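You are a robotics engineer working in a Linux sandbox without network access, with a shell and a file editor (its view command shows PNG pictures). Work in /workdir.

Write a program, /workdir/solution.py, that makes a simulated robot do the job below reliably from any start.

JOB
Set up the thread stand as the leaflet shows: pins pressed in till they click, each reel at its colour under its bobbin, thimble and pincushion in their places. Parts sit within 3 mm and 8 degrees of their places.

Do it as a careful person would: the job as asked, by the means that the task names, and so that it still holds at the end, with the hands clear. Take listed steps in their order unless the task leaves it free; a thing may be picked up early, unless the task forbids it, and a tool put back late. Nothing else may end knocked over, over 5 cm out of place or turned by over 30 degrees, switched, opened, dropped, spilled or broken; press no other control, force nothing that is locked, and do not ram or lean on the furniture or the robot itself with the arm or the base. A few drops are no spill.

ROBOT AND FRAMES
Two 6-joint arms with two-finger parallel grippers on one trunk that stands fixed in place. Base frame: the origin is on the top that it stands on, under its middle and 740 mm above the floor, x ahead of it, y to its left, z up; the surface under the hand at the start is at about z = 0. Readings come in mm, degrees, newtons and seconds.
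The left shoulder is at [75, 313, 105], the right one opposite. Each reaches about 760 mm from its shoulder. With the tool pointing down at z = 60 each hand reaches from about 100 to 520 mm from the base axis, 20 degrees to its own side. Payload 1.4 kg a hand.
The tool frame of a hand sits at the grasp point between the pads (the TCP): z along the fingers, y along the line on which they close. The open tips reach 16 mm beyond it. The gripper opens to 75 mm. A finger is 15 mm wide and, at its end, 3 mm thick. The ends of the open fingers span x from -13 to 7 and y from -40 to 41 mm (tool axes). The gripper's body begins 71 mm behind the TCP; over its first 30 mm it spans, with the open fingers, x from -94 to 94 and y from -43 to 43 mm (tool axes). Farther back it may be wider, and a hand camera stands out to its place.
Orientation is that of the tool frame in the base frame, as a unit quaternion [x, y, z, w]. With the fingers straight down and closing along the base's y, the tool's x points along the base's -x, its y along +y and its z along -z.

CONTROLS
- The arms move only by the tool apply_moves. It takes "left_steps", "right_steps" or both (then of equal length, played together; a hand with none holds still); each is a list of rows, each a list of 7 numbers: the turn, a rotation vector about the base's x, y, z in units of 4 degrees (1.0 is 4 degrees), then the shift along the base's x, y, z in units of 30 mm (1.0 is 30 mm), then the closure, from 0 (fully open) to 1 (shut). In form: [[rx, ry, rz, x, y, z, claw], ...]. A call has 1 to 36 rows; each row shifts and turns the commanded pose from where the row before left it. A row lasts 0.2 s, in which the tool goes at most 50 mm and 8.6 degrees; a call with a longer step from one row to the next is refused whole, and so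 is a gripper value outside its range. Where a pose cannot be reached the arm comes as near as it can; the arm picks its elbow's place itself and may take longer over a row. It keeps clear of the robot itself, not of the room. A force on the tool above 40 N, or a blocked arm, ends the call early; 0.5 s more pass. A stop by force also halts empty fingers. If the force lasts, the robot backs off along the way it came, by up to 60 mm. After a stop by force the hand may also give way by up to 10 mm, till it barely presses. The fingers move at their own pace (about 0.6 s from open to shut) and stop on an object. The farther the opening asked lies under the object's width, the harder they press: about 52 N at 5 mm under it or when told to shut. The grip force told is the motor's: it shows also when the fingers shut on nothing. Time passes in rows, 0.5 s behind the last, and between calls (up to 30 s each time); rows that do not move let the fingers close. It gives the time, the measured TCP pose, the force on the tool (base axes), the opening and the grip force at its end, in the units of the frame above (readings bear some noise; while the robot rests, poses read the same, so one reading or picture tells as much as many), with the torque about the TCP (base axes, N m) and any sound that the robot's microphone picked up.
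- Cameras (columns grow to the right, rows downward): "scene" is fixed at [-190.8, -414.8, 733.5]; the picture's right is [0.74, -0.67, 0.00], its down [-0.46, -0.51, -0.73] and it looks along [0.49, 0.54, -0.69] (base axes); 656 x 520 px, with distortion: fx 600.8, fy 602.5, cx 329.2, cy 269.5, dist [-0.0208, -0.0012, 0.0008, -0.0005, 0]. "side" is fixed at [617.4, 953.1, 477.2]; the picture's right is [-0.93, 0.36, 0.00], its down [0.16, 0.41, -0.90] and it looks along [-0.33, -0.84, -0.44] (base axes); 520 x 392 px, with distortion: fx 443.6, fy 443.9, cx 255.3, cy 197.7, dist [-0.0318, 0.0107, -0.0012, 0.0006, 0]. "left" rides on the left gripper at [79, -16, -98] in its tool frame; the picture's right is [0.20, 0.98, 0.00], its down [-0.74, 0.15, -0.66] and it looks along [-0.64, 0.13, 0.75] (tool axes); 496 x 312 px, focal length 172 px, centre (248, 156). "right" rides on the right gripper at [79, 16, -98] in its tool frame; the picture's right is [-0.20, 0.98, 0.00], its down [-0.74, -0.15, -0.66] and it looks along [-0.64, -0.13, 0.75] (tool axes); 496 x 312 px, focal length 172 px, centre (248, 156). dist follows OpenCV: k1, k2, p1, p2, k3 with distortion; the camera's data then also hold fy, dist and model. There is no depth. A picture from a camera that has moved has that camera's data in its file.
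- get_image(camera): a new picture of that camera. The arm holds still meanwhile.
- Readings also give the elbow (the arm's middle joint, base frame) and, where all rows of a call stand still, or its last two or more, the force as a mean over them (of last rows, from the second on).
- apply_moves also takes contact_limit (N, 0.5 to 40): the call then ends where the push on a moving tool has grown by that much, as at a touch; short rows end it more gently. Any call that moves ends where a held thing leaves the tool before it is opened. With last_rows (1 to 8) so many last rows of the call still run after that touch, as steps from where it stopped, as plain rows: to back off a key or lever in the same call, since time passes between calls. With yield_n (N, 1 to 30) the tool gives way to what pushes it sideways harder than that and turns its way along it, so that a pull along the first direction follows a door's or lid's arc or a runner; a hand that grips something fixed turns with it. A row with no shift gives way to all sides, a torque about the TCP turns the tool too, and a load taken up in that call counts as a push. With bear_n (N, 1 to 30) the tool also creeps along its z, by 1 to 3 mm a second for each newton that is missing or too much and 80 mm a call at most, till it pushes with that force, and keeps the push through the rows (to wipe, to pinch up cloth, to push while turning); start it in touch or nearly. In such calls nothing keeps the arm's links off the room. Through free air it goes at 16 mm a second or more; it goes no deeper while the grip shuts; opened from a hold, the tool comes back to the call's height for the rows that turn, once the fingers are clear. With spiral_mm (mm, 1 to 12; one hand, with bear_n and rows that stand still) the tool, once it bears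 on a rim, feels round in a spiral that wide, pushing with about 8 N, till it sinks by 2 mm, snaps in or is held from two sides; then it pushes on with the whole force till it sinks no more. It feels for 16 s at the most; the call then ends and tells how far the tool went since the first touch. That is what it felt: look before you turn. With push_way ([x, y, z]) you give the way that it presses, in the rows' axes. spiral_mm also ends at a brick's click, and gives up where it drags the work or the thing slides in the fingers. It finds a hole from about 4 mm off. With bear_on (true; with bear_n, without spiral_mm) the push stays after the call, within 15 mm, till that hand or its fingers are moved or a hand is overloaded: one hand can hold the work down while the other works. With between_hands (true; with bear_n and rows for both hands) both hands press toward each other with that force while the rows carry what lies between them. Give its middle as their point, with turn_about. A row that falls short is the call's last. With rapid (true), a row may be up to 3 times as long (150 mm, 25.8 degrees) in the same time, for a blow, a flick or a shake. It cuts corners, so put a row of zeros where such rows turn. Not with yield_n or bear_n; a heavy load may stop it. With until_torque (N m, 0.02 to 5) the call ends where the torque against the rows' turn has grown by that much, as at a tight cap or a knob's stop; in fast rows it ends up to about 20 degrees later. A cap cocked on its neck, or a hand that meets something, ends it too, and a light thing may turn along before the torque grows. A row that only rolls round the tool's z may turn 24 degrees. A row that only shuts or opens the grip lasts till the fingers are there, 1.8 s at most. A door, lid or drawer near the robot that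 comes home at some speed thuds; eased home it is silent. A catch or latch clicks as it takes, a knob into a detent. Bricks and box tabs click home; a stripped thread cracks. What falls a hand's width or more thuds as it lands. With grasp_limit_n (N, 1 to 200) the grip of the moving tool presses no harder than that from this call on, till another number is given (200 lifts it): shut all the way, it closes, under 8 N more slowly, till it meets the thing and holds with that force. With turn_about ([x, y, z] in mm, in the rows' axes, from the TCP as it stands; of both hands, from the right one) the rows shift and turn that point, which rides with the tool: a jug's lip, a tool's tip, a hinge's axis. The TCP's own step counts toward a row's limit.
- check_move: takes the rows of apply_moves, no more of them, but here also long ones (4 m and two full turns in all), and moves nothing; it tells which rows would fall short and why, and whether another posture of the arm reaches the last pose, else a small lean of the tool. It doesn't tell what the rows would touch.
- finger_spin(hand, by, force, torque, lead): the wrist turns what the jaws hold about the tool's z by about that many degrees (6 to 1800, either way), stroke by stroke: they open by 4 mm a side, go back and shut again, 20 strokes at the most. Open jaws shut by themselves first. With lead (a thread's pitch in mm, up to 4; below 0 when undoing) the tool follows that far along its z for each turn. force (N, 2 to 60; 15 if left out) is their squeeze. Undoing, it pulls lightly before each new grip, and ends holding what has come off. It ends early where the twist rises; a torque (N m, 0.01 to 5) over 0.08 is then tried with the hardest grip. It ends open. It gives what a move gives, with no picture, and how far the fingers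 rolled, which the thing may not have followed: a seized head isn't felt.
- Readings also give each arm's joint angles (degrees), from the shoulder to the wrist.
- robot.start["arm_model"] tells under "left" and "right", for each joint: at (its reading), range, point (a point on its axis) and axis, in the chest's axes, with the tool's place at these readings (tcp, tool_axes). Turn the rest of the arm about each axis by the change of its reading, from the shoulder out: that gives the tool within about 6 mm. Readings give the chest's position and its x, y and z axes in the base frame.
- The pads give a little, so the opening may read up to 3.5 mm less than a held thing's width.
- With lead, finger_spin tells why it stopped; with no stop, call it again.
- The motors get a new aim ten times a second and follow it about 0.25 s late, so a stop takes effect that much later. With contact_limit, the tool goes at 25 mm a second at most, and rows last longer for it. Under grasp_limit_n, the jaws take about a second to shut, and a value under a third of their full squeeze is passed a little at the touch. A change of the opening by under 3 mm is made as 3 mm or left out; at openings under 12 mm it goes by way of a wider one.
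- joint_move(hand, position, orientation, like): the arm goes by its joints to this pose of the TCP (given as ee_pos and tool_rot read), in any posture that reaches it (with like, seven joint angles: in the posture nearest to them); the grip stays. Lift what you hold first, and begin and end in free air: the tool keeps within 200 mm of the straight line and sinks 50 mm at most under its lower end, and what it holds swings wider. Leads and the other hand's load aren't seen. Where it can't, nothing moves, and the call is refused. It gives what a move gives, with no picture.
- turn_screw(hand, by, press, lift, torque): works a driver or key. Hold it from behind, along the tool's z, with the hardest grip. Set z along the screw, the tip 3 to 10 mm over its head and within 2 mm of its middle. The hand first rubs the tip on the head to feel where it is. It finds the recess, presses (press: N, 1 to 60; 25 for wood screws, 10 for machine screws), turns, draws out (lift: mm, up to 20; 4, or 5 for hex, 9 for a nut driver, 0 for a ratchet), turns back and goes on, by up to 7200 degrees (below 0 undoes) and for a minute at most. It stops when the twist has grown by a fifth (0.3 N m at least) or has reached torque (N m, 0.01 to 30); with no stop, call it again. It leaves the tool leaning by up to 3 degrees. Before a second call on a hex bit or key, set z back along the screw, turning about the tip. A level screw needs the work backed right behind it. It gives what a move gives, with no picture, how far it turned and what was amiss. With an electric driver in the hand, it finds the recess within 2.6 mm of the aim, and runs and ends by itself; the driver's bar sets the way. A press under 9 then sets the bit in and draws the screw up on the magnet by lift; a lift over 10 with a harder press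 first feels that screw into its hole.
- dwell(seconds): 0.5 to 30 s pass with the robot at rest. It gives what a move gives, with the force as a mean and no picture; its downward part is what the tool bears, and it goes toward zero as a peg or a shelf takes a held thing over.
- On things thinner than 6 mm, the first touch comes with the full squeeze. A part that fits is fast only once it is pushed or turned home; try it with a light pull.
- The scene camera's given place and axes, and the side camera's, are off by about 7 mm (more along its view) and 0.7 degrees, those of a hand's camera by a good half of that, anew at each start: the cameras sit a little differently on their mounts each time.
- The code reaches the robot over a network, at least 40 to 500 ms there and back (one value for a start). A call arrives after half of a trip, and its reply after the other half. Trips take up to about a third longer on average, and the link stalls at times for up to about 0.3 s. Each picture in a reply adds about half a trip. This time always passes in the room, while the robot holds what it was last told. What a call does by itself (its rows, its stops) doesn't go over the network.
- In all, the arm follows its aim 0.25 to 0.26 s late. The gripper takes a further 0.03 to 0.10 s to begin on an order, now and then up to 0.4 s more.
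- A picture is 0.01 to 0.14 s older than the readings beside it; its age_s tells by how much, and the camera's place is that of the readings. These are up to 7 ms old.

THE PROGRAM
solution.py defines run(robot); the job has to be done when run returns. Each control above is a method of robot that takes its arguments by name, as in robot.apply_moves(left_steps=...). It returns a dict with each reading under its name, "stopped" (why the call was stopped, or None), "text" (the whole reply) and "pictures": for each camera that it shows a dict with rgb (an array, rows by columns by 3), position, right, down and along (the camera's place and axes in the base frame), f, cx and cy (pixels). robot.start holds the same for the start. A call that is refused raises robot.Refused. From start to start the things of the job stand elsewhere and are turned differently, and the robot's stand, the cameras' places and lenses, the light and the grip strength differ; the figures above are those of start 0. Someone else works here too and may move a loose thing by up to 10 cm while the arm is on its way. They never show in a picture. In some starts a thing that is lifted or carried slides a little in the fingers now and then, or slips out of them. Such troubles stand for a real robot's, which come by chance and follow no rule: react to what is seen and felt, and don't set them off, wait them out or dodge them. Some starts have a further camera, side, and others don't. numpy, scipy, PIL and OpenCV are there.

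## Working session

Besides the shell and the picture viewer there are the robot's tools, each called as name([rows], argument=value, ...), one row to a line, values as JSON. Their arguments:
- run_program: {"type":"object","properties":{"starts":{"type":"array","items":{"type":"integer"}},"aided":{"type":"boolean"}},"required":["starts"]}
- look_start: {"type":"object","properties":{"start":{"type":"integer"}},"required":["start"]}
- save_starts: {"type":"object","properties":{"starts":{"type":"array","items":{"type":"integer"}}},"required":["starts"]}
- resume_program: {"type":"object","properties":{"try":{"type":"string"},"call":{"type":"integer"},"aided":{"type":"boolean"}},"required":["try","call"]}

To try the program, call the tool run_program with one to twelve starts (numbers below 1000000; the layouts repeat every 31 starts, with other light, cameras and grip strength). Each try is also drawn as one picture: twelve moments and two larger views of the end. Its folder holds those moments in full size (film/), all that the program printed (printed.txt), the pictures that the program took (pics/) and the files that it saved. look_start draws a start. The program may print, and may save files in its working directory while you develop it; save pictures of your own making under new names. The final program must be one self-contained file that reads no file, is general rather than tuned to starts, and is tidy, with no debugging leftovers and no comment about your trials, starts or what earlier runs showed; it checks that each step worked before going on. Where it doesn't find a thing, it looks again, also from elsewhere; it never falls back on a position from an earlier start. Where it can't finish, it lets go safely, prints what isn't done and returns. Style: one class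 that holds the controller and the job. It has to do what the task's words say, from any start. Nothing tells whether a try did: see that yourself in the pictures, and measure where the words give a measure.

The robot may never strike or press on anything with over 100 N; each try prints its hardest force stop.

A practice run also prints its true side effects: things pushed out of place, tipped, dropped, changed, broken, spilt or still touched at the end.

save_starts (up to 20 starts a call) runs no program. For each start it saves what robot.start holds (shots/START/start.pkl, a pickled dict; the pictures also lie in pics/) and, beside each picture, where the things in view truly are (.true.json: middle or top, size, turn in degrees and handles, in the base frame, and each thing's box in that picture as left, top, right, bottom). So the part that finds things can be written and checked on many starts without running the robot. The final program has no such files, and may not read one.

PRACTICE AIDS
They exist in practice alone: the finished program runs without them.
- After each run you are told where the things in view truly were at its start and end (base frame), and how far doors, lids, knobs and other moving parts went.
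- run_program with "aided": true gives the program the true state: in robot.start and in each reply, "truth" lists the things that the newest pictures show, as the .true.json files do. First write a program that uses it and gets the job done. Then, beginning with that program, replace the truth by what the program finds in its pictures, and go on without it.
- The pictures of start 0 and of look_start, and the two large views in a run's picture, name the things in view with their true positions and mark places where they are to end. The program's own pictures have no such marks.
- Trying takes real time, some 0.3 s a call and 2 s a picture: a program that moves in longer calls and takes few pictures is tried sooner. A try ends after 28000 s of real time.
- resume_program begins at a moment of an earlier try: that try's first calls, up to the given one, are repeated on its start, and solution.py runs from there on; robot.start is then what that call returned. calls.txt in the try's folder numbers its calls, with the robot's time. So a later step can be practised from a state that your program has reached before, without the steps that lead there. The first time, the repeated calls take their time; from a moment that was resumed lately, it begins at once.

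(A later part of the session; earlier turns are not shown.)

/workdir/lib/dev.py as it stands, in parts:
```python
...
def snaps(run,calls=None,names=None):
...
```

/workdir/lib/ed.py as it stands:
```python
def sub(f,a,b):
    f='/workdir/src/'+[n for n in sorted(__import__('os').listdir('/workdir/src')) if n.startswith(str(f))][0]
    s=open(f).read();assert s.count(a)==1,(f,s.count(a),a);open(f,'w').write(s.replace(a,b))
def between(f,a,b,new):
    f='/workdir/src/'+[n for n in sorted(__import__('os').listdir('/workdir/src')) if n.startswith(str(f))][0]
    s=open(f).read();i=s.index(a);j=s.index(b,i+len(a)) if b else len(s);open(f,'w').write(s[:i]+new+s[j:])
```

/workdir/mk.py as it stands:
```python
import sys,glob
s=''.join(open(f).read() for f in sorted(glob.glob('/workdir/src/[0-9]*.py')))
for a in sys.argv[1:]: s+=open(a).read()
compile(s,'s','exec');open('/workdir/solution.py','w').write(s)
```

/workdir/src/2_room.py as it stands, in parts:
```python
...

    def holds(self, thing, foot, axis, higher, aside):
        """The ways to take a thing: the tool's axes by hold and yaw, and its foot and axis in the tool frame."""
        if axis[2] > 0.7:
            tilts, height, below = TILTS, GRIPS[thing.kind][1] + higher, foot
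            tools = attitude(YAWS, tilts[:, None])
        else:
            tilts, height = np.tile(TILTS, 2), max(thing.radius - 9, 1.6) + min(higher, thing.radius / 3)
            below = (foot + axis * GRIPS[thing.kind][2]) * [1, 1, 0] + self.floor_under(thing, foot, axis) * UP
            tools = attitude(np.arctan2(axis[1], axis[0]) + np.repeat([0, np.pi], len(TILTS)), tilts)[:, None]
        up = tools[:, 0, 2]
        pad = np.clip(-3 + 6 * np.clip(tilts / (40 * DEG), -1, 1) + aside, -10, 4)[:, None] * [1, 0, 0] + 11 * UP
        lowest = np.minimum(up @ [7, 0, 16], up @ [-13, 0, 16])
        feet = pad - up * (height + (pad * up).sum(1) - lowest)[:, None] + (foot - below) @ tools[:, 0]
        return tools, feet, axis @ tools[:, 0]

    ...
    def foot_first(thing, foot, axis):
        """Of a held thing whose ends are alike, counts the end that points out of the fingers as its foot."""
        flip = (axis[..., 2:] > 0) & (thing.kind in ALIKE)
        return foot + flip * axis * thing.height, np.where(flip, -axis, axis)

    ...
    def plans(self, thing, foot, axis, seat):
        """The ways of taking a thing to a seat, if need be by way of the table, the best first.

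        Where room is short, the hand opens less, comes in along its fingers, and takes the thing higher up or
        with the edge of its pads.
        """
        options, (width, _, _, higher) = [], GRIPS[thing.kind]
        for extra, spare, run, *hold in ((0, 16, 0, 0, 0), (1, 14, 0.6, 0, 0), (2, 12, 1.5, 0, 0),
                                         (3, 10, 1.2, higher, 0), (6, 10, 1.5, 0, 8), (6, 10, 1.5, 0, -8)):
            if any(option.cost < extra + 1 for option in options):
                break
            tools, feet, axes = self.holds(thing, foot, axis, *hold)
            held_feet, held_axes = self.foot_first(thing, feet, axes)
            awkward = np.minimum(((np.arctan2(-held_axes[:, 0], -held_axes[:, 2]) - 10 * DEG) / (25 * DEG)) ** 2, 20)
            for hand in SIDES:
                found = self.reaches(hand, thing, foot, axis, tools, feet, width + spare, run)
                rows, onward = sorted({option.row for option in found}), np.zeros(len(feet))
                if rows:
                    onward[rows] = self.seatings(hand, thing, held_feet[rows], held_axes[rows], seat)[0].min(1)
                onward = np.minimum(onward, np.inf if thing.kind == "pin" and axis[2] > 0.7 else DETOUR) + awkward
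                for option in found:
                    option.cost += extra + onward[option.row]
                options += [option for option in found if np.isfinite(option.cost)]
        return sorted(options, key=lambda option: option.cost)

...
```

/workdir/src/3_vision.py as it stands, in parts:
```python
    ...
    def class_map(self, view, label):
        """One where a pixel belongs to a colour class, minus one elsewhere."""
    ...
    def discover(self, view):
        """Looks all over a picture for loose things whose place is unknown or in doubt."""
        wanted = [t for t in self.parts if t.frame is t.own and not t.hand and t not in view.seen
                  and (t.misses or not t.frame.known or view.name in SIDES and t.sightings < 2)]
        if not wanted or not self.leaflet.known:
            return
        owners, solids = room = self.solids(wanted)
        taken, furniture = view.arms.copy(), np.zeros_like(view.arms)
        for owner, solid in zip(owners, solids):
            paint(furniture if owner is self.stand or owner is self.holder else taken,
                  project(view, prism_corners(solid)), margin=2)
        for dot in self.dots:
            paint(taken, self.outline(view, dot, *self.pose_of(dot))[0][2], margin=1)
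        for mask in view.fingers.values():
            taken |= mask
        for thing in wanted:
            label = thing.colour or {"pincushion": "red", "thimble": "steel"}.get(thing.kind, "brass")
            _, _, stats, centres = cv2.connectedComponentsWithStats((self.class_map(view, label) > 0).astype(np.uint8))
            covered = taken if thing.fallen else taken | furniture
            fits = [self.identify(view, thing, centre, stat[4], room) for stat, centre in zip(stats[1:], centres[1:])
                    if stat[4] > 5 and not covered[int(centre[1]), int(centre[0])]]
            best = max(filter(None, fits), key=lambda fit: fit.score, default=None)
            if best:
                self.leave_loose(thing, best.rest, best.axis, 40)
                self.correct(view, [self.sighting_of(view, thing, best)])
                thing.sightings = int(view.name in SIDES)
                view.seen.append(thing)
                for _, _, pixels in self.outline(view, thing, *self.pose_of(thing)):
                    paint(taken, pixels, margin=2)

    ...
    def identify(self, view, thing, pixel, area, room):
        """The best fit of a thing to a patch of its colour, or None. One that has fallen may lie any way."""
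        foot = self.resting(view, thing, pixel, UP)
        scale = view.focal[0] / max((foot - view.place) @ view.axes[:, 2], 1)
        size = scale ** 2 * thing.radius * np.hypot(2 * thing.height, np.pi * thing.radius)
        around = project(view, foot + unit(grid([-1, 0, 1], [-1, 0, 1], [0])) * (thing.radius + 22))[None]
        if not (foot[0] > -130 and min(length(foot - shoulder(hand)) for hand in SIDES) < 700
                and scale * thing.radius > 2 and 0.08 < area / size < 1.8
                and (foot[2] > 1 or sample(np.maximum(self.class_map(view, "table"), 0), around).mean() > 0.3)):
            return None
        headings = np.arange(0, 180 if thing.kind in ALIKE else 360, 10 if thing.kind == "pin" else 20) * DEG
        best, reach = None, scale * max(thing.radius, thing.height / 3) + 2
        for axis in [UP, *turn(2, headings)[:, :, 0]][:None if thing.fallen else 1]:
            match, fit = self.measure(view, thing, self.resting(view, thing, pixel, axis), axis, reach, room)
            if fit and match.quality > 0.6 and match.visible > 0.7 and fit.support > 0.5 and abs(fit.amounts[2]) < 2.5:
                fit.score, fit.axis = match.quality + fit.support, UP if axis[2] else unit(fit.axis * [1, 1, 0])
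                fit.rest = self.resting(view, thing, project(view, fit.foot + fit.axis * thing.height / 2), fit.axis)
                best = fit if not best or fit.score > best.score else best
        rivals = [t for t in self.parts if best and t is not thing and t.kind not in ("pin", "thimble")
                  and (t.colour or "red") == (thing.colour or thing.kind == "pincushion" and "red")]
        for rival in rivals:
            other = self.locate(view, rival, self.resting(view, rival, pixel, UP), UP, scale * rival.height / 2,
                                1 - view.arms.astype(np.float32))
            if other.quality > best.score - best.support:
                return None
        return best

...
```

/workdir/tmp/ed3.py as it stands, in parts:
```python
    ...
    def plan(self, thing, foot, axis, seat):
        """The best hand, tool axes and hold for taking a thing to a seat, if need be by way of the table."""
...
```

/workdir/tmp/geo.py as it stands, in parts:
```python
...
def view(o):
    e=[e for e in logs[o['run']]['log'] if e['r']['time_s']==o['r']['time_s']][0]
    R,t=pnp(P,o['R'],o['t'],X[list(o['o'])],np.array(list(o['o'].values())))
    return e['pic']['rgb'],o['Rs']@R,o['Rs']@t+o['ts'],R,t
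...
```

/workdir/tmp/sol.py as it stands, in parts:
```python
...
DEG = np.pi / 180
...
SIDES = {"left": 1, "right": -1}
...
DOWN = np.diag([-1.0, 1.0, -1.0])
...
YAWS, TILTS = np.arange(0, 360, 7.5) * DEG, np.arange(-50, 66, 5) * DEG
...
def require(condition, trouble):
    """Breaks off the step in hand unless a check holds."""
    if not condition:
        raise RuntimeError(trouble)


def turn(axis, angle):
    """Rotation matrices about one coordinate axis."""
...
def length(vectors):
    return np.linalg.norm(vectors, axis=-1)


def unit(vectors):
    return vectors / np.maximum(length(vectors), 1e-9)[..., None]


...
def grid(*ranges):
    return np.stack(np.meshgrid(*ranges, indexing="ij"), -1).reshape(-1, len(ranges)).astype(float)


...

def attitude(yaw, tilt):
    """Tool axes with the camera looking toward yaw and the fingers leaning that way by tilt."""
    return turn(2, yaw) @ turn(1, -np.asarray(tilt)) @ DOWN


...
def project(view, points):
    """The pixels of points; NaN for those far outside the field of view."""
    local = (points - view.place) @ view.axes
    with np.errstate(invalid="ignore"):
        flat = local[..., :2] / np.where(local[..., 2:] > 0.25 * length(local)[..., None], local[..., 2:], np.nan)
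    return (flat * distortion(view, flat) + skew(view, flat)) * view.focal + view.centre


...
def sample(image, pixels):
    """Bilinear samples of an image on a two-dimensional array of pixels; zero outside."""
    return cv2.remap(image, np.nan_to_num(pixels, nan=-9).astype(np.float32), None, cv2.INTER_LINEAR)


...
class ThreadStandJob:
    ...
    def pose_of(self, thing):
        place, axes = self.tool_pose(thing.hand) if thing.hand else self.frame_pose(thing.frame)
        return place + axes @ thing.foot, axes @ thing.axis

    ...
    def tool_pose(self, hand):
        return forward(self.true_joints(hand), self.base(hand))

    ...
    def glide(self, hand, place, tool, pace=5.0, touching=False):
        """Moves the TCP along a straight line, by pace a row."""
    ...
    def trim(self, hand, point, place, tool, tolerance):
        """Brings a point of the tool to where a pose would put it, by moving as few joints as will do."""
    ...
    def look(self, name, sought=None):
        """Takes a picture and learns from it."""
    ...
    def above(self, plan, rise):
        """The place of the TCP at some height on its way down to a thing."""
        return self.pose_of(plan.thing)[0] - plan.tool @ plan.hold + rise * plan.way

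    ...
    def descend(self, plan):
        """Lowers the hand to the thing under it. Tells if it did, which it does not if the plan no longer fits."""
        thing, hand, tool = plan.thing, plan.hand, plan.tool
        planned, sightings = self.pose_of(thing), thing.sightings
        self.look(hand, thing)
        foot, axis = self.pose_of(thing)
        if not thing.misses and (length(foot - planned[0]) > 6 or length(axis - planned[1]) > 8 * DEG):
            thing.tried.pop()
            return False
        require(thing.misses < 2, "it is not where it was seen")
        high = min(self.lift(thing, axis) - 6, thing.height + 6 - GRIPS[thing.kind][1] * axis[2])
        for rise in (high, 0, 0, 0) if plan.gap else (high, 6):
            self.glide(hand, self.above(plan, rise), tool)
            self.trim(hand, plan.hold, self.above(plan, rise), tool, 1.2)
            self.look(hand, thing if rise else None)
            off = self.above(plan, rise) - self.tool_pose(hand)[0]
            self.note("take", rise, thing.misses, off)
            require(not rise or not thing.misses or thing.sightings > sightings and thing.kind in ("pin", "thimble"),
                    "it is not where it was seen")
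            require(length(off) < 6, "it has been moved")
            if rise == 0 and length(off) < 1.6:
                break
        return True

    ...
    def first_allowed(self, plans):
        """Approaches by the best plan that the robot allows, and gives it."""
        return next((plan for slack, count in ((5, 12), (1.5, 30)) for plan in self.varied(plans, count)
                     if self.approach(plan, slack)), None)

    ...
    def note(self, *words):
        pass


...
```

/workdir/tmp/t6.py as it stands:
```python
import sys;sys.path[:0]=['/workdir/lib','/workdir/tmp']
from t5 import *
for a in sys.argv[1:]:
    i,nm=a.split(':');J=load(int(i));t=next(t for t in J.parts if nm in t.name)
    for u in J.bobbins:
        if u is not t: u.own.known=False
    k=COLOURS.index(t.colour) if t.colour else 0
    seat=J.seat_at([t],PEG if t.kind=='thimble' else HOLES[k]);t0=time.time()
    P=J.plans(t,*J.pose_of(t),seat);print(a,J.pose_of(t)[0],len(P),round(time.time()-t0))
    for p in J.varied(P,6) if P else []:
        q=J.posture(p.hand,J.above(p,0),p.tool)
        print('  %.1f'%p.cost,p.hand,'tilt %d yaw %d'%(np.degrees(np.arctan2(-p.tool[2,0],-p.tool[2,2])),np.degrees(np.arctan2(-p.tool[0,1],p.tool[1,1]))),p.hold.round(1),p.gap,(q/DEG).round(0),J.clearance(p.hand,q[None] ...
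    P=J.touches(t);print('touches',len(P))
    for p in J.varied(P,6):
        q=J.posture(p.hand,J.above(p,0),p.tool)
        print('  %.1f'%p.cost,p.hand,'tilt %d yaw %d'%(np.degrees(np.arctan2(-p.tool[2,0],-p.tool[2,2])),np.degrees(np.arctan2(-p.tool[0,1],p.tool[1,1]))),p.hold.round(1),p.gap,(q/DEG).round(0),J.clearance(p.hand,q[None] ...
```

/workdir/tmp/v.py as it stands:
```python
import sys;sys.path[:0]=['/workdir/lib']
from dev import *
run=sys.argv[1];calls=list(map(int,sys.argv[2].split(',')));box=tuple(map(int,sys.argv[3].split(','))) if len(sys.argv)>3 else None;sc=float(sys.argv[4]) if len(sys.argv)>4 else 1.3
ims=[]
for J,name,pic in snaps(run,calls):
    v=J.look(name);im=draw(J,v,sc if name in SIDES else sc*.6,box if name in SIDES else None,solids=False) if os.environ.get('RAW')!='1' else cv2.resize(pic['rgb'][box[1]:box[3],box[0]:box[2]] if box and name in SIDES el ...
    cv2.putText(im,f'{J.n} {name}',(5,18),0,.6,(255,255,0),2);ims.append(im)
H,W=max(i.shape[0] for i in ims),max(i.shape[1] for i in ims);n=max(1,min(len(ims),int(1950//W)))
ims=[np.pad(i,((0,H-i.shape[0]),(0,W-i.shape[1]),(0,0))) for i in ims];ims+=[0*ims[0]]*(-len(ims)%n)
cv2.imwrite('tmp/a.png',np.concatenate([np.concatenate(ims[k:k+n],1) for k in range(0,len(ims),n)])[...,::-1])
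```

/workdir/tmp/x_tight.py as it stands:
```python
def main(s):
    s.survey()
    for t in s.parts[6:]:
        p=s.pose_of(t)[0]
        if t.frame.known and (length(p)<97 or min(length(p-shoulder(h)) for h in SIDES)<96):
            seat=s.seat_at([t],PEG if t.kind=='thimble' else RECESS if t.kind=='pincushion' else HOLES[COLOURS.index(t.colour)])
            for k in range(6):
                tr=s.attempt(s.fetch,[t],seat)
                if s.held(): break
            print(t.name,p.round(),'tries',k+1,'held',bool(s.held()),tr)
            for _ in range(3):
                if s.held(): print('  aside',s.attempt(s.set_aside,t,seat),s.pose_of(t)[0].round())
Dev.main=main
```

run_program(starts=[79,82,87,71])

```text
start 79: the program ran to its end; ended at 325 s after 283 calls; force stops 0; side effects: none; picture: runs/024_start79/film.png
truly, at the start (base frame, mm): thread stand middle [258.0, -180.0, 24.0], turned 91.0 degrees; red cotton reel middle [441.0, 141.0, 21.0], turned -3.0 degrees; red wound bobbin middle [102.0, -631.0, 6.0], turned -58.0 degrees; yellow cotton reel middle [348.0, 64.0, 21.0], turned -86.0 degrees; yellow wound bobbin middle [282.0, -598.0, 6.0], turned -42.0 degrees; green cotton reel middle [513.0, 179.0, 21.0], turned 30.0 degrees; green wound bobbin middle [108.0, -365.0, 6.0], turned 134.0 degrees; blue cotton reel middle [256.0, 0.0, 21.0], turned 5.0 degrees; blue wound bobbin middle [150.0, -422.0, 6.0], turned -61.0 degrees; purple cotton reel middle [459.0, -148.0, 21.0], turned -161.0 degrees; purple wound bobbin middle [196.0, -430.0, 6.0], turned 67.0 degrees; pink cotton reel middle [227.0, 135.0, 21.0], turned 167.0 degrees; pink wound bobbin middle [274.0, -391.0, 6.0], turned 80.0 degrees; steel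 thimble middle [98.0, -101.0, 11.0], turned 154.0 degrees; red pincushion middle [115.0, 82.0, 19.0], turned -78.0 degrees; brass reel pin middle [384.0, -333.0, 48.0], turned -96.0 degrees
truly, at the end (base frame, mm): thread stand middle [258.0, -180.0, 24.0], turned 91.0 degrees; red cotton reel middle [441.0, 141.0, 21.0], turned -3.0 degrees; red wound bobbin middle [102.0, -631.0, 6.0], turned -58.0 degrees; yellow cotton reel middle [348.0, 64.0, 21.0], turned -86.0 degrees; yellow wound bobbin middle [282.0, -598.0, 6.0], turned -42.0 degrees; green cotton reel middle [513.0, 179.0, 21.0], turned 30.0 degrees; green wound bobbin middle [406.0, -222.0, 6.0], turned 174.0 degrees; blue cotton reel middle [256.0, 0.0, 21.0], turned 5.0 degrees; blue wound bobbin middle [150.0, -422.0, 6.0], turned -61.0 degrees; purple cotton reel middle [459.0, -148.0, 21.0], turned -161.0 degrees; purple wound bobbin middle [196.0, -430.0, 6.0], turned 67.0 degrees; pink cotton reel middle [227.0, 135.0, 21.0], turned 167.0 degrees; pink wound bobbin middle [274.0, -391.0, 6.0], turned 80.0 degrees; steel thimble middle [98.0, -101.0, 11.0], turned 154.0 degrees; red pincushion middle [115.0, 82.0, 19.0], turned -78.0 degrees; brass reel pin middle [384.0, -333.0, 48.0], turned -96.0 degrees
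green bobbin [ 105. -368.    0.] tries 3 held True None
  aside None [ 405. -223.    0.]

start 82: the program ran to its end; ended at 505 s after 291 calls; force stops 0; side effects: none; picture: runs/024_start82/film.png
truly, at the start (base frame, mm): thread stand middle [268.0, 199.0, 24.0], turned 174.0 degrees; red cotton reel middle [282.0, 445.0, 21.0], turned -30.0 degrees; red wound bobbin middle [-11.0, -83.0, 6.0], turned 128.0 degrees; yellow cotton reel middle [357.0, 567.0, 21.0], turned 112.0 degrees; yellow wound bobbin middle [217.0, -110.0, 6.0], turned 19.0 degrees; green cotton reel middle [417.0, 596.0, 21.0], turned 144.0 degrees; green wound bobbin middle [-16.0, 72.0, 6.0], turned 15.0 degrees; blue cotton reel middle [331.0, 371.0, 21.0], turned -60.0 degrees; blue wound bobbin middle [119.0, 84.0, 6.0], turned 2.0 degrees; purple cotton reel middle [394.0, 354.0, 21.0], turned 121.0 degrees; purple wound bobbin middle [43.0, 124.0, 6.0], turned 180.0 degrees; pink cotton reel middle [209.0, 668.0, 21.0], turned -102.0 degrees; pink wound bobbin middle [258.0, 7.0, 6.0], turned -110.0 degrees; steel thimble middle [121.0, 365.0, 11.0], turned 73.0 degrees; red pincushion middle [59.0, 538.0, 19.0], turned -114.0 degrees; brass reel pin middle [365.0, 24.0, 48.0], turned -95.0 degrees
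truly, at the end (base frame, mm): thread stand middle [268.0, 199.0, 24.0], turned 174.0 degrees; red cotton reel middle [282.0, 445.0, 21.0], turned -30.0 degrees; red wound bobbin middle [351.0, 318.0, 6.0], turned 143.0 degrees; yellow cotton reel middle [357.0, 567.0, 21.0], turned 112.0 degrees; yellow wound bobbin middle [217.0, -110.0, 6.0], turned 19.0 degrees; green cotton reel middle [417.0, 596.0, 21.0], turned 144.0 degrees; green wound bobbin middle [179.0, 26.0, 6.0], turned 22.0 degrees; blue cotton reel middle [331.0, 371.0, 21.0], turned -60.0 degrees; blue wound bobbin middle [119.0, 84.0, 6.0], turned 2.0 degrees; purple cotton reel middle [394.0, 354.0, 21.0], turned 121.0 degrees; purple wound bobbin middle [43.0, 124.0, 6.0], turned 180.0 degrees; pink cotton reel middle [209.0, 668.0, 21.0], turned -102.0 degrees; pink wound bobbin middle [258.0, 7.0, 6.0], turned -110.0 degrees; steel thimble middle [121.0, 365.0, 11.0], turned 73.0 degrees; red pincushion middle [59.0, 538.0, 19.0], turned -114.0 degrees; brass reel pin middle [365.0, 24.0, 48.0], turned -95.0 degrees
red bobbin [-10. -82.   0.] tries 1 held True None
  aside None [355. 321.   0.]
green bobbin [-15.  74.   0.] tries 1 held True the left arm fell short
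  aside None [181.  25.   0.]
the thimble [124. 367.   0.] tries 6 held False it is not where it was seen

start 87: the program ran to its end; ended at 275 s after 146 calls; force stops 0; side effects: none; picture: runs/024_start87/film.png
truly, at the start (base frame, mm): thread stand middle [312.0, 190.0, 24.0], turned 150.0 degrees; red cotton reel middle [349.0, 470.0, 21.0], turned -118.0 degrees; red wound bobbin middle [129.0, -157.0, 6.0], turned -20.0 degrees; yellow cotton reel middle [297.0, 485.0, 21.0], turned -99.0 degrees; yellow wound bobbin middle [273.0, -236.0, 6.0], turned -85.0 degrees; green cotton reel middle [444.0, 522.0, 21.0], turned 96.0 degrees; green wound bobbin middle [127.0, 63.0, 6.0], turned -71.0 degrees; blue cotton reel middle [195.0, 361.0, 21.0], turned -172.0 degrees; blue wound bobbin middle [266.0, -29.0, 6.0], turned 37.0 degrees; purple cotton reel middle [403.0, 412.0, 21.0], turned -131.0 degrees; purple wound bobbin middle [202.0, -29.0, 6.0], turned -160.0 degrees; pink cotton reel middle [274.0, 609.0, 21.0], turned -6.0 degrees; pink wound bobbin middle [286.0, 19.0, 6.0], turned -134.0 degrees; steel thimble middle [127.0, 255.0, 11.0], turned -95.0 degrees; red pincushion middle [234.0, 480.0, 19.0], turned -56.0 degrees; brass reel pin middle [384.0, -54.0, 48.0], turned -77.0 degrees
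truly, at the end (base frame, mm): thread stand middle [312.0, 190.0, 24.0], turned 150.0 degrees; red cotton reel middle [349.0, 470.0, 21.0], turned -118.0 degrees; yellow cotton reel middle [297.0, 485.0, 21.0], turned -99.0 degrees; yellow wound bobbin middle [273.0, -236.0, 6.0], turned -85.0 degrees; green cotton reel middle [444.0, 522.0, 21.0], turned 96.0 degrees; blue cotton reel middle [195.0, 361.0, 21.0], turned -172.0 degrees; blue wound bobbin middle [266.0, -29.0, 6.0], turned 37.0 degrees; purple cotton reel middle [403.0, 412.0, 21.0], turned -131.0 degrees; purple wound bobbin middle [202.0, -29.0, 6.0], turned -160.0 degrees; pink cotton reel middle [274.0, 609.0, 21.0], turned -6.0 degrees; pink wound bobbin middle [286.0, 19.0, 6.0], turned -134.0 degrees; steel thimble middle [127.0, 255.0, 11.0], turned -95.0 degrees; red pincushion middle [234.0, 480.0, 19.0], turned -56.0 degrees; brass reel pin middle [384.0, -54.0, 48.0], turned -77.0 degrees; brass reel pin middle [395.0, -102.0, 48.0], turned -77.0 degrees; brass reel pin middle [407.0, -151.0, 48.0], turned -77.0 degrees
the thimble [128. 253.   0.] tries 6 held False it is not where it was seen

start 71: the program ran to its end; ended at 568 s after 467 calls; force stops 0; side effects: none; picture: runs/024_start71/film.png
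truly, at the start (base frame, mm): thread stand middle [229.0, -66.0, 24.0], turned 179.0 degrees; red cotton reel middle [308.0, 74.0, 21.0], turned -59.0 degrees; red wound bobbin middle [111.0, -419.0, 6.0], turned 84.0 degrees; yellow cotton reel middle [337.0, 190.0, 21.0], turned -118.0 degrees; yellow wound bobbin middle [231.0, -464.0, 6.0], turned -56.0 degrees; green cotton reel middle [345.0, 286.0, 21.0], turned -83.0 degrees; green wound bobbin middle [111.0, -232.0, 6.0], turned 1.0 degrees; blue cotton reel middle [153.0, 106.0, 21.0], turned 151.0 degrees; blue wound bobbin middle [232.0, -406.0, 6.0], turned 157.0 degrees; purple cotton reel middle [218.0, 153.0, 21.0], turned 34.0 degrees; purple wound bobbin middle [158.0, -426.0, 6.0], turned -160.0 degrees; pink cotton reel middle [247.0, 280.0, 21.0], turned -80.0 degrees; pink wound bobbin middle [305.0, -190.0, 6.0], turned -113.0 degrees; steel thimble middle [68.0, 66.0, 11.0], turned -150.0 degrees; red pincushion middle [166.0, 224.0, 19.0], turned -78.0 degrees; brass reel pin middle [415.0, -332.0, 48.0], turned -102.0 degrees
truly, at the end (base frame, mm): thread stand middle [229.0, -66.0, 24.0], turned 179.0 degrees; red cotton reel middle [308.0, 74.0, 21.0], turned -59.0 degrees; red wound bobbin middle [111.0, -419.0, 6.0], turned 84.0 degrees; yellow cotton reel middle [337.0, 190.0, 21.0], turned -118.0 degrees; yellow wound bobbin middle [231.0, -464.0, 6.0], turned -56.0 degrees; green cotton reel middle [345.0, 286.0, 21.0], turned -83.0 degrees; green wound bobbin middle [354.0, -249.0, 6.0], turned -83.0 degrees; blue cotton reel middle [153.0, 106.0, 21.0], turned 151.0 degrees; blue wound bobbin middle [232.0, -406.0, 6.0], turned 157.0 degrees; purple cotton reel middle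 [218.0, 153.0, 21.0], turned 34.0 degrees; purple wound bobbin middle [158.0, -426.0, 6.0], turned -160.0 degrees; pink cotton reel middle [247.0, 280.0, 21.0], turned -80.0 degrees; pink wound bobbin middle [305.0, -190.0, 6.0], turned -113.0 degrees; steel thimble middle [230.0, 71.0, 11.0], turned -172.0 degrees; red pincushion middle [166.0, 224.0, 19.0], turned -78.0 degrees; brass reel pin middle [415.0, -332.0, 48.0], turned -102.0 degrees
green bobbin [ 112. -231.    0.] tries 4 held True None
  aside None [ 355. -247.    0.]
the thimble [69. 68.  0.] tries 1 held True None
  aside None [231.  73.   0.]
```

```bash
cd /workdir && for s in 79 82 87 71; do echo == $s; cut -c1-150 runs/024_start$s/notes.txt | grep -v -e barred -e load -e stance -e shut -e placed | head -24; grep -c barred runs/024_start$s/notes.txt; done
```

```text
== 79
#157 plan green bobbin 0.02 right [-0.09  0.33 -0.94] [ 0.31 -1.16  1.  ] 0 [ 105.44 -367.52    0.  ] [0. 0. 1.]
#161 take 15.50 0 [ 0.26 -0.36 -0.21]
#166 take 6 1 [-1.26  0.24 -0.18]
#166 TROUBLE it is not where it was seen None 
#244 plan green bobbin 8.46 right [-0.11  0.41 -0.91] [ 0.31 -1.16  1.  ] 0 [ 105.22 -367.43    0.  ] [0. 0. 1.]
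#247 take 15.50 0 [ 0.54 -1.03  0.26]
#250 take 6 0 [ 0.01 -0.42  0.25]
#253 drag 3.00 [54.53  7.18  0.  ] [24. 29. 34. 39. 44. 49. 52. 52. 52. 52. 53. 51.] [10. 10. 10. 10. 10. 10. 10. 10. 10. 10. 10. 10.]
#254 pulled [51.28 11.37  0.24] [-0.8, 0.5, 1.1]
#256 dragged [ 105.23 -367.46    0.  ] [ 146.04 -350.45    0.  ] 0
#260 plan green bobbin 1.13 right [-0.04  0.17 -0.98] [0. 0. 1.] 37 [ 146.04 -350.45    0.  ] [0. 0. 1.]
#264 take 15.50 0 [-0.69  0.28  0.3 ]
#267 take 0 0 [-0.07 -0.66  0.27]
#283 real 174.85 cpu 46.35 MB 208
103
== 82
#85 plan red bobbin 2.39 left [-0.05  0.07 -1.  ] [ 0.37 -0.48  1.  ] 35 [-10.36 -82.37   0.  ] [0. 0. 1.]
#90 take 15.50 0 [-0.63 -0.94  1.64]
#95 take 0 0 [-2.49  0.99 -2.24]
#97 take 0 0 [-2.01  0.82 -2.  ]
#99 take 0 0 [-2.05  1.04 -1.6 ]
#121 plan green bobbin 6.03 left [ 0.27 -0.65 -0.71] [0. 0. 1.] 37 [-14.51  74.06   0.  ] [0. 0. 1.]
#124 take 15.50 0 [-0.66  0.25  2.05]
#130 take 0 0 [-0.48 -0.17  0.16]
#132 TROUBLE the left arm fell short None 
#204 TROUBLE no hand can take it None 
#249 TROUBLE no hand can take it None 
#252 TROUBLE no hand can take it None 
#255 plan the thimble 4.33 left [ 0.    0.5  -0.87] [ 0.  -0.6  1. ] 32 [107.28 886.74   0.  ] [0. 0. 1.]
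#264 take 23.00 1 [-0.23  0.69  2.06]
#268 take 0 1 [ 0.47  0.17 -0.55]
#269 TROUBLE the fingers missed it None 
#275 plan the thimble 6.74 left [ 0.5   0.29 -0.82] [0. 0. 1.] 34 [108.72 888.88   0.  ] [0. 0. 1.]
#276 TROUBLE it is not where it was seen None 
#283 plan the thimble 7.79 left [ 0.19  0.46 -0.87] [-0.23 -0.55  1.  ] 32 [109.09 888.9    0.  ] [0. 0. 1.]
#291 take 23.00 2 [ 0.17 -0.55 -1.64]
#291 TROUBLE it is not where it was seen None 
#291 real 281.02 cpu 105.97 MB 210
78
== 87
#90 plan the thimble 12.85 right [-0.47  0.61 -0.64] [ 0.73 -0.95  1.  ] 28 [128.35 252.65   0.  ] [0. 0. 1.]
#95 take 23.00 0 [-1.21  3.22  9.17]
#95 TROUBLE it has been moved None 
#98 plan the thimble 20.84 right [-0.47  0.61 -0.64] [ 0.73 -0.95  1.  ] 28 [128.88 252.67   0.  ] [0. 0. 1.]
#103 take 23.00 0 [-1.    3.88  9.35]
#103 TROUBLE it has been moved None 
#108 plan the thimble 31.25 right [-0.54  0.54 -0.64] [ 0.85 -0.85  1.  ] 28 [129.16 252.68   0.  ] [0. 0. 1.]
#113 take 23.00 0 [4.27 3.74 9.48]
#113 TROUBLE it has been moved None 
#116 plan the thimble 35.88 right [-0.38  0.66 -0.64] [ 0.6  -1.04  1.  ] 28 [129.35 252.61   0.  ] [0. 0. 1.]
#124 take 23.00 1 [-3.53  4.48  7.74]
#124 TROUBLE it has been moved None 
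#131 plan the thimble 46.75 right [-0.54  0.54 -0.64] [ 0.85 -0.85  1.  ] 28 [129.83 252.57   0.  ] [0. 0. 1.]
#137 take 23.00 1 [ 0.71 -0.18  0.  ]
#137 TROUBLE it is not where it was seen None 
#141 plan the thimble 51.81 right [-0.54  0.54 -0.64] [ 0.85 -0.85  1.  ] 28 [129.84 252.6    0.  ] [0. 0. 1.]
#145 take 23.00 1 [3.56 3.82 5.25]
#145 TROUBLE it is not where it was seen None 
#146 real 156.64 cpu 56.75 MB 212
7
== 71
#192 TROUBLE no hand can take it None 
#296 TROUBLE no hand can take it None 
#373 plan green bobbin 6.19 right [-0.39 -0.16 -0.91] [1.11 0.46 1.  ] 0 [ 111.6  -230.78    0.  ] [0. 0. 1.]
#376 take 15.50 0 [-1.21  0.66 -0.19]
#377 TROUBLE the right arm fell short None 
#423 plan green bobbin 10.74 right [-0.26  0.03 -0.97] [ 1.49 -0.2   1.  ] 31 [ 111.6 -230.5    0. ] [0. 0. 1.]
#426 take 15.50 0 [-0.66  0.63 -0.22]
#428 take 0 0 [-0.56  1.17  0.56]
#446 plan the thimble 0.04 right [ 0.    0.17 -0.98] [0. 0. 1.] 34 [68.57 68.17  0.  ] [0. 0. 1.]
#450 take 23.00 0 [0.94 0.81 0.86]
#452 take 0 0 [0.22 0.64 0.49]
#467 real 305.00 cpu 106.10 MB 212
249
```

```bash
cd /workdir && cat > tmp/e4.py <<'EOF'
from ed import *
sub(0,'''def attitude(yaw, tilt):
    """Tool axes with the camera looking toward yaw and the fingers leaning that way by tilt."""
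    return turn(2, yaw) @ turn(1, -np.asarray(tilt)) @ DOWN
''','''def attitude(yaw, tilt, lean=0.0):
    """Tool axes with the camera looking toward yaw, and the fingers tilted that way and leaning to its left."""
    return turn(2, yaw) @ turn(0, lean) @ turn(1, -np.asarray(tilt)) @ DOWN
''')
sub(2,'def holds(self, thing, foot, axis, higher, aside):','def holds(self, thing, foot, axis, higher, aside, lean=0):')
sub(2,'tools = attitude(YAWS, tilts[:, None])','tools = attitude(YAWS, tilts[:, None], lean * DEG)')
sub(2,'''        for extra, spare, run, *hold in ((0, 16, 0, 0, 0), (1, 14, 0.6, 0, 0), (2, 12, 1.5, 0, 0),
                                         (3, 10, 1.2, higher, 0), (6, 10, 1.5, 0, 8), (6, 10, 1.5, 0, -8)):
''','''        styles = [(0, 16, 0, 0, 0), (1, 14, 0.6, 0, 0), (2, 12, 1.5, 0, 0), (3, 10, 1.2, higher, 0)]
        if thing.kind == "thimble" and axis[2] > 0.7:
            styles += [(3, 14, 0.45, higher, 0, lean) for lean in (-24, 24)]
        for extra, spare, run, *hold in styles + [(6, 10, 1.5, 0, 8), (6, 10, 1.5, 0, -8)]:
''')
sub(2,'self.foot_first(thing, feet, axes)','self.foot_first(thing, feet * [1, 0, 1], unit(axes * [1, 0, 1]))')
EOF
PYTHONPATH=lib python tmp/e4.py; sed -i "s/'tilt %d yaw %d'%(np/'lean %d tilt %d yaw %d'%(np.degrees(p.tool[2,1]),np/" tmp/t6.py; python tmp/t6.py 20:thimble 25:thimble | cut -c1-150 | awk '/touches/{t=1} /^[0-9]/{t=0} !t'; grep -n get_image runs/024_start82/calls.txt | awk -F'[: ]' '$2>200 && $2<280{printf "%s ",$2}'; python - <<'EOF'
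import sys;sys.path[:0]=['/workdir/lib']
from dev import *
for J,name,pic in snaps('024_82',range(200,260)):
    v=J.look(name);t=J.thimble;print(J.n,name,t.misses,t.sightings,t in v.seen,J.pose_of(t)[0].round())
EOF
```

```text
20:thimble [121. 365.   0.] 266 7
  3.8 left lean -23 tilt -5 yaw 0 [-5.   6.2 24.9] 32 [ 50.  -7.  51. -22. -11. -53.] [9.16]
  4.4 left lean -23 tilt 0 yaw 14 [-3.   5.9 24.3] 32 [ 61. -12.  54. -24. -16. -49.] [7.75]
  5.9 left lean -23 tilt -5 yaw -22 [-5.   6.2 24.9] 32 [ 38.  -7.  51. -21.  -7. -63.] [6.42]
  7.1 left lean 0 tilt -14 yaw 75 [-8.3  0.  22.4] 34 [ 61. -12.  55. -28.  -4.  14.] [3.96]
  7.2 left lean 0 tilt -29 yaw -22 [-13.5   0.   21.5] 32 [  6.  -3.  55. -26.  14. -26.] [5.46]
  5.6 left lean -23 tilt -20 yaw 0 [-11.1   6.7  25.1] 32 [ 39.   4.  47. -20.  -5. -45.] [7.95]
25:thimble [127. 255.   0.] 65 9
  9.7 right lean 23 tilt 39 yaw 45 [12.3 -6.4 22.1] 32 [ 83.  35.   2. -83.  -8. -43.] [4.49]
  12.6 left lean 23 tilt -5 yaw -37 [-5.  -6.2 24.9] 32 [-64. -16.  58. -26.  19.  30.] [2.68]
  11.0 right lean 23 tilt 55 yaw 52 [14.7 -6.4 19.2] 32 [  85.   32.   17. -107.  -14.  -37.] [4.88]
  13.1 right lean -23 tilt 50 yaw 127 [14.   6.4 20.2] 32 [ 79.  34.  10. -94.  23.  48.] [3.51]
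  13.2 right lean 0 tilt 45 yaw 127 [14.6  0.  22.6] 28 [ 76.  46. -21. -58.  34.  42.] [5.45]
  14.7 right lean 23 tilt 39 yaw 22 [12.3 -6.4 22.1] 32 [ 88.  38.  -3. -73. -27. -65.] [2.45]
201 204 249 252 256 264 268 276 201 left 0 0 False [124. 367.   0.]
204 left 0 1 True [124. 367.   0.]
249 left 0 1 True [106. 882.   0.]
252 left 0 2 True [107. 887.   0.]
256 left 0 3 True [109. 889.   0.]
```

```bash
cd /workdir && python tmp/v.py 024_82 204,249,256 0,0,496,312 1.3
```

```text
(no output)
```

View /workdir/tmp/a.png

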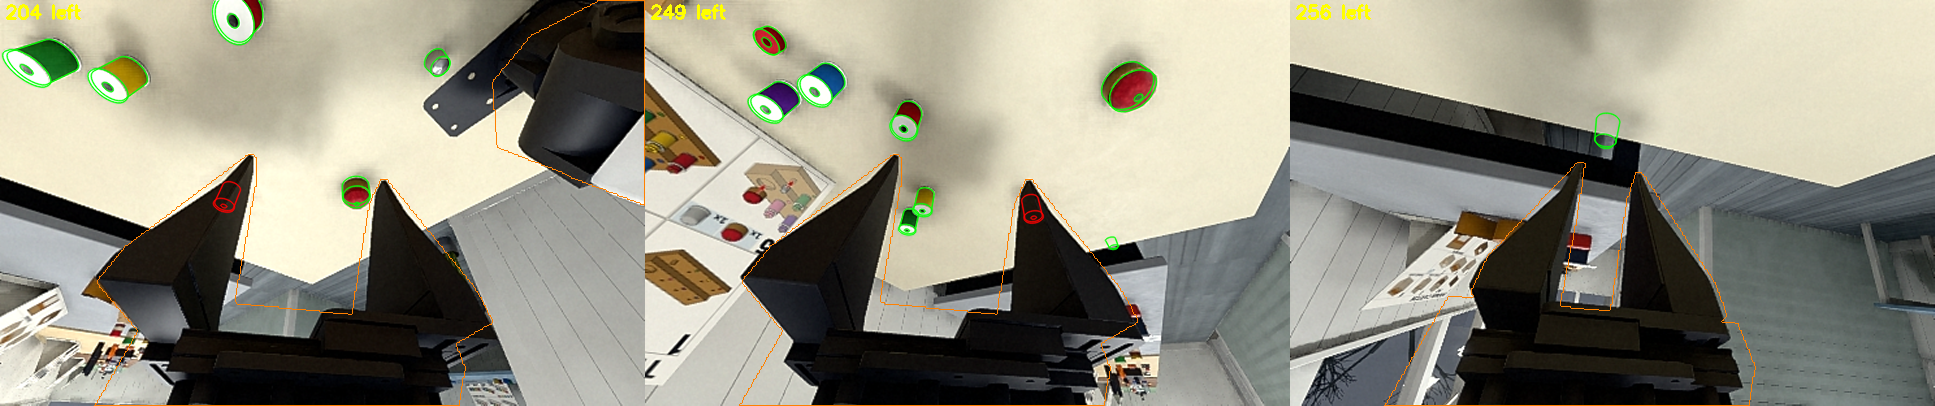

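```bash
cd /workdir && cat > tmp/e5.py <<'EOF'
from ed import *
sub(3,'view.name in SIDES and t.sightings < 2)]','view.name in SIDES and not t.sightings)]')
sub(3,'                thing.sightings = int(view.name in SIDES)\n','                thing.sightings = 0\n')
sub(3,'''            taken |= mask
        for thing in wanted:
''','''            taken |= mask
        view.ground = self.class_map(view, "table") * (1 - (taken | furniture))
        for thing in wanted:
''')
sub(3,'''        around = project(view, foot + unit(grid([-1, 0, 1], [-1, 0, 1], [0])) * (thing.radius + 22))[None]
''','''        around = sample(view.ground, project(view, foot + turn(2, YAWS)[:, :, 0] * (thing.radius + 22))[None])
''')
sub(3,'''(foot[2] > 1 or sample(np.maximum(self.class_map(view, "table"), 0), around).mean() > 0.3)):''','''(foot[2] > 1 or (around > 0).sum() > 5 + 2 * (around < 0).sum())):''')
between(5,'        for rise in (high, 0, 0, 0) if plan.gap','            require(length(off) < 6','''        for rise in (high, 0, 0, 0) if plan.gap else (high, 6):
            self.glide(hand, self.above(plan, rise), tool)
            self.trim(hand, plan.hold, self.above(plan, rise), tool, 1.2)
            self.look(hand, thing if rise == high else None)
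            off = self.above(plan, rise) - self.tool_pose(hand)[0]
            self.note("take", rise, thing.misses, off)
            faint = thing.sightings > sightings and thing.kind in ("pin", "thimble")
            require(rise < high or not thing.misses or faint, "it is not where it was seen")
''')
EOF
PYTHONPATH=lib python tmp/e5.py; grep barred runs/024_start71/notes.txt | awk '{print $5-$4-1}' | sort -n | uniq -c | tr '\n' ';'; echo; grep barred runs/024_start79/notes.txt | awk '{print $5-$4-1}' | sort -n | uniq -c | tr '\n' ';'; cat tmp/g15.py; ls tmp/*.py | tr '\n' ' '
```

```text
     31 1;     19 2;     76 3;     28 4;      1 5;     38 6;     43 7;      4 8;      2 9;      4 10;      2 11;      1 12;
      4 1;      2 2;     10 4;     10 5;     55 6;      4 7;      2 8;     13 9;      1 10;      1 11;      1 12;import sys,re;sys.path[:0]=['/workdir/lib','/workdir/tmp']
from dev import *
def rowsof(run):
    log,st=logof(run);cmd={};gaps={};out=[]
    for n,name,k,r in log:
        if name=='joint_move': cmd[k['hand']]=[np.array(k['position']),Rotation.from_quat(k['orientation']).as_matrix()]
        for h in SIDES:
            rows=k.get(h+'_steps')
            if rows is not None:
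                p,R=cmd[h];poses=[(p,R)]
                for row in np.array(rows): p=p+row[3:6]*30;R=spin(row[:3]*4*DEG)@R;poses.append((p,R))
                m=re.search(r'(?:fall short|as the arm can): rows? ([\d, ]+)',r['text'])
                if name=='apply_moves': cmd[h]=[p,R] if not m and not r.get('stopped') else [p*np.nan,R]
                if name=='check_move' and np.isfinite(p).all():
                    out.append((n,h,gaps[h],poses,[int(a) for a in m[1].replace(',',' ').split()] if m else [],r['text'],far))
        for h in SIDES:
            if h+'_finger_gap' in r: gaps[h]=r[h+'_finger_gap'];far={a:ThreadStandJob.read_joints(a,r) for a in SIDES}
    return out
def pairs(hand,place,tool,gap,far):
    q=inverse(place-shoulder(hand),tool);P=[place+p@tool.T for p in ThreadStandJob.hand_parts(hand,gap)];B=ThreadStandJob.arm_balls(q,shoulder(hand))
    P=[np.r_[P[0],P[1]],P[2],P[3]];o=other_than(hand);F=ThreadStandJob.arm_balls(far[o],shoulder(o))
    so=body_solids([shoulder(hand),shoulder(o)]);out={}
    groups={'mast':so[:-4],'base':np.r_[so[-4:-2],skirts([shoulder(hand)])],'obase':np.r_[so[-2:],skirts([shoulder(o)])]}
    for pn,p in zip(('fing','body','cam'),P):
        for sn,s in groups.items(): out[pn,sn]=prism_distance(p[:,None],s).min()
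        out[pn,'upper']=(length(p[:,None]-B[:7,:3])-B[:7,3]).min();out[pn,'other']=(length(p[:,None]-F[:-1,:3])-F[:-1,3]).min()
    for pn,b in (('fore',B[7:12]),('wrist',B[12:15])):
        for sn,s in groups.items(): out[pn,sn]=(prism_distance(b[:,None,:3],s)-b[:,3:]).min()
        out[pn,'other']=(length(b[:,None,:3]-F[:-1,:3])-F[:-1,3]-b[:,3:]).min()
    out['wrist','upper']=(length(B[11:15,None,:3]-B[:4,:3])-B[:4,3]-B[11:15,3:]).min()
    return q,out
if __name__=='__main__':
  for run in sys.argv[1:]:
    print(run);seen=set()
    for n,h,gap,poses,bad,text,far in rowsof(run):
        if not bad: continue
        i=bad[0];d=float(re.search(r'short by ([\d.]+)',text)[1]);key=(h,*(poses[-1][1][:,2]*8).round(),*(poses[-1][1][:,0]*4).round())
        if key in seen: continue
        seen.add(key)
        if len(seen)>22: break
        stop=poses[i][0]-unit(poses[i][0]-poses[i-1][0])*d;q,o=pairs(h,stop,poses[i][1],gap,far)
        print(' ',n,h[0],int(gap),len(poses)-1-i,len(bad),'%2d'%d,stop.round(),(q/DEG).round().astype(int).tolist(),' '.join('%s/%s:%d'%(*k,v) for k,v in sorted(o.items(),key=lambda a:a[1])[:3]))
tmp/b2.py tmp/b3.py tmp/b4.py tmp/b5.py tmp/b6.py tmp/b7.py tmp/b8.py tmp/b9.py tmp/ba1.py tmp/ba2.py tmp/ba3.py tmp/ba4.py tmp/base.py tmp/boot.py tmp/c1.py tmp/c2.py tmp/c3.py tmp/col.py tmp/d1.py tmp/e1.py tmp/e2.py tmp/e3.py tmp/e4.py tmp/e5.py tmp/ed1.py tmp/ed2.py tmp/ed3.py tmp/ed4.py tmp/ed5.py tmp/ed6.py tmp/ft.py tmp/fz.py tmp/g1.py tmp/g10.py tmp/g11.py tmp/g12.py tmp/g13.py tmp/g14.py tmp/g15.py tmp/g16.py tmp/g17.py tmp/g2.py tmp/g3.py tmp/g4.py tmp/g5.py tmp/g6.py tmp/g7.py tmp/g8.py tmp/g9.py tmp/gauge.py tmp/gauge2.py tmp/gauge3.py tmp/geo.py tmp/held.py tmp/k.py tmp/kin0.py tmp/leaf.py tmp/map.py tmp/mem.py tmp/mont.py tmp/n.py tmp/obs.py tmp/p1.py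 tmp/p2.py tmp/p3.py tmp/p4.py tmp/sc.py tmp/sc2.py tmp/shape.py tmp/sl.py tmp/sl2.py tmp/sol.py tmp/st.py tmp/sv.py tmp/t1.py tmp/t2.py tmp/t3.py tmp/t4.py tmp/t5.py tmp/t6.py tmp/t7.py tmp/t8.py tmp/th.py tmp/tr.py tmp/v.py tmp/v1.py tmp/w.py tmp/wall.py tmp/x1.py tmp/x2.py tmp/x3.py tmp/x4.py tmp/x_drag.py tmp/x_guard.py tmp/x_guard2.py tmp/x_guard3.py tmp/x_tight.py 
```

```bash
cd /workdir && cat > tmp/e6.py <<'EOF'
from ed import *
sub(5,'''            self.glide(hand, self.above(plan, rise), tool)
            self.trim(hand, plan.hold, self.above(plan, rise), tool, 1.2)
''','''            with contextlib.suppress(RuntimeError):
                self.glide(hand, self.above(plan, rise), tool)
                self.trim(hand, plan.hold, self.above(plan, rise), tool, 1.2)
''')
sub(5,'require(length(off) < 6, "it has been moved")','require(length(off) < 6, "the fingers do not get to it")')
sub(6,'((5, 12), (1.5, 30))','((5, 12), (1, 50))')
EOF
PYTHONPATH=lib python tmp/e6.py; sed -i 's/for k in range(6)/for k in range(4)/; s/(length(p)<97 or min(length(p-shoulder(h)) for h in SIDES)<96)/min(length(p-shoulder(h)) for h in SIDES)<96/' tmp/x_tight.py; python mk.py src/dev.py tmp/x_tight.py
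```

```text
(no output)
```

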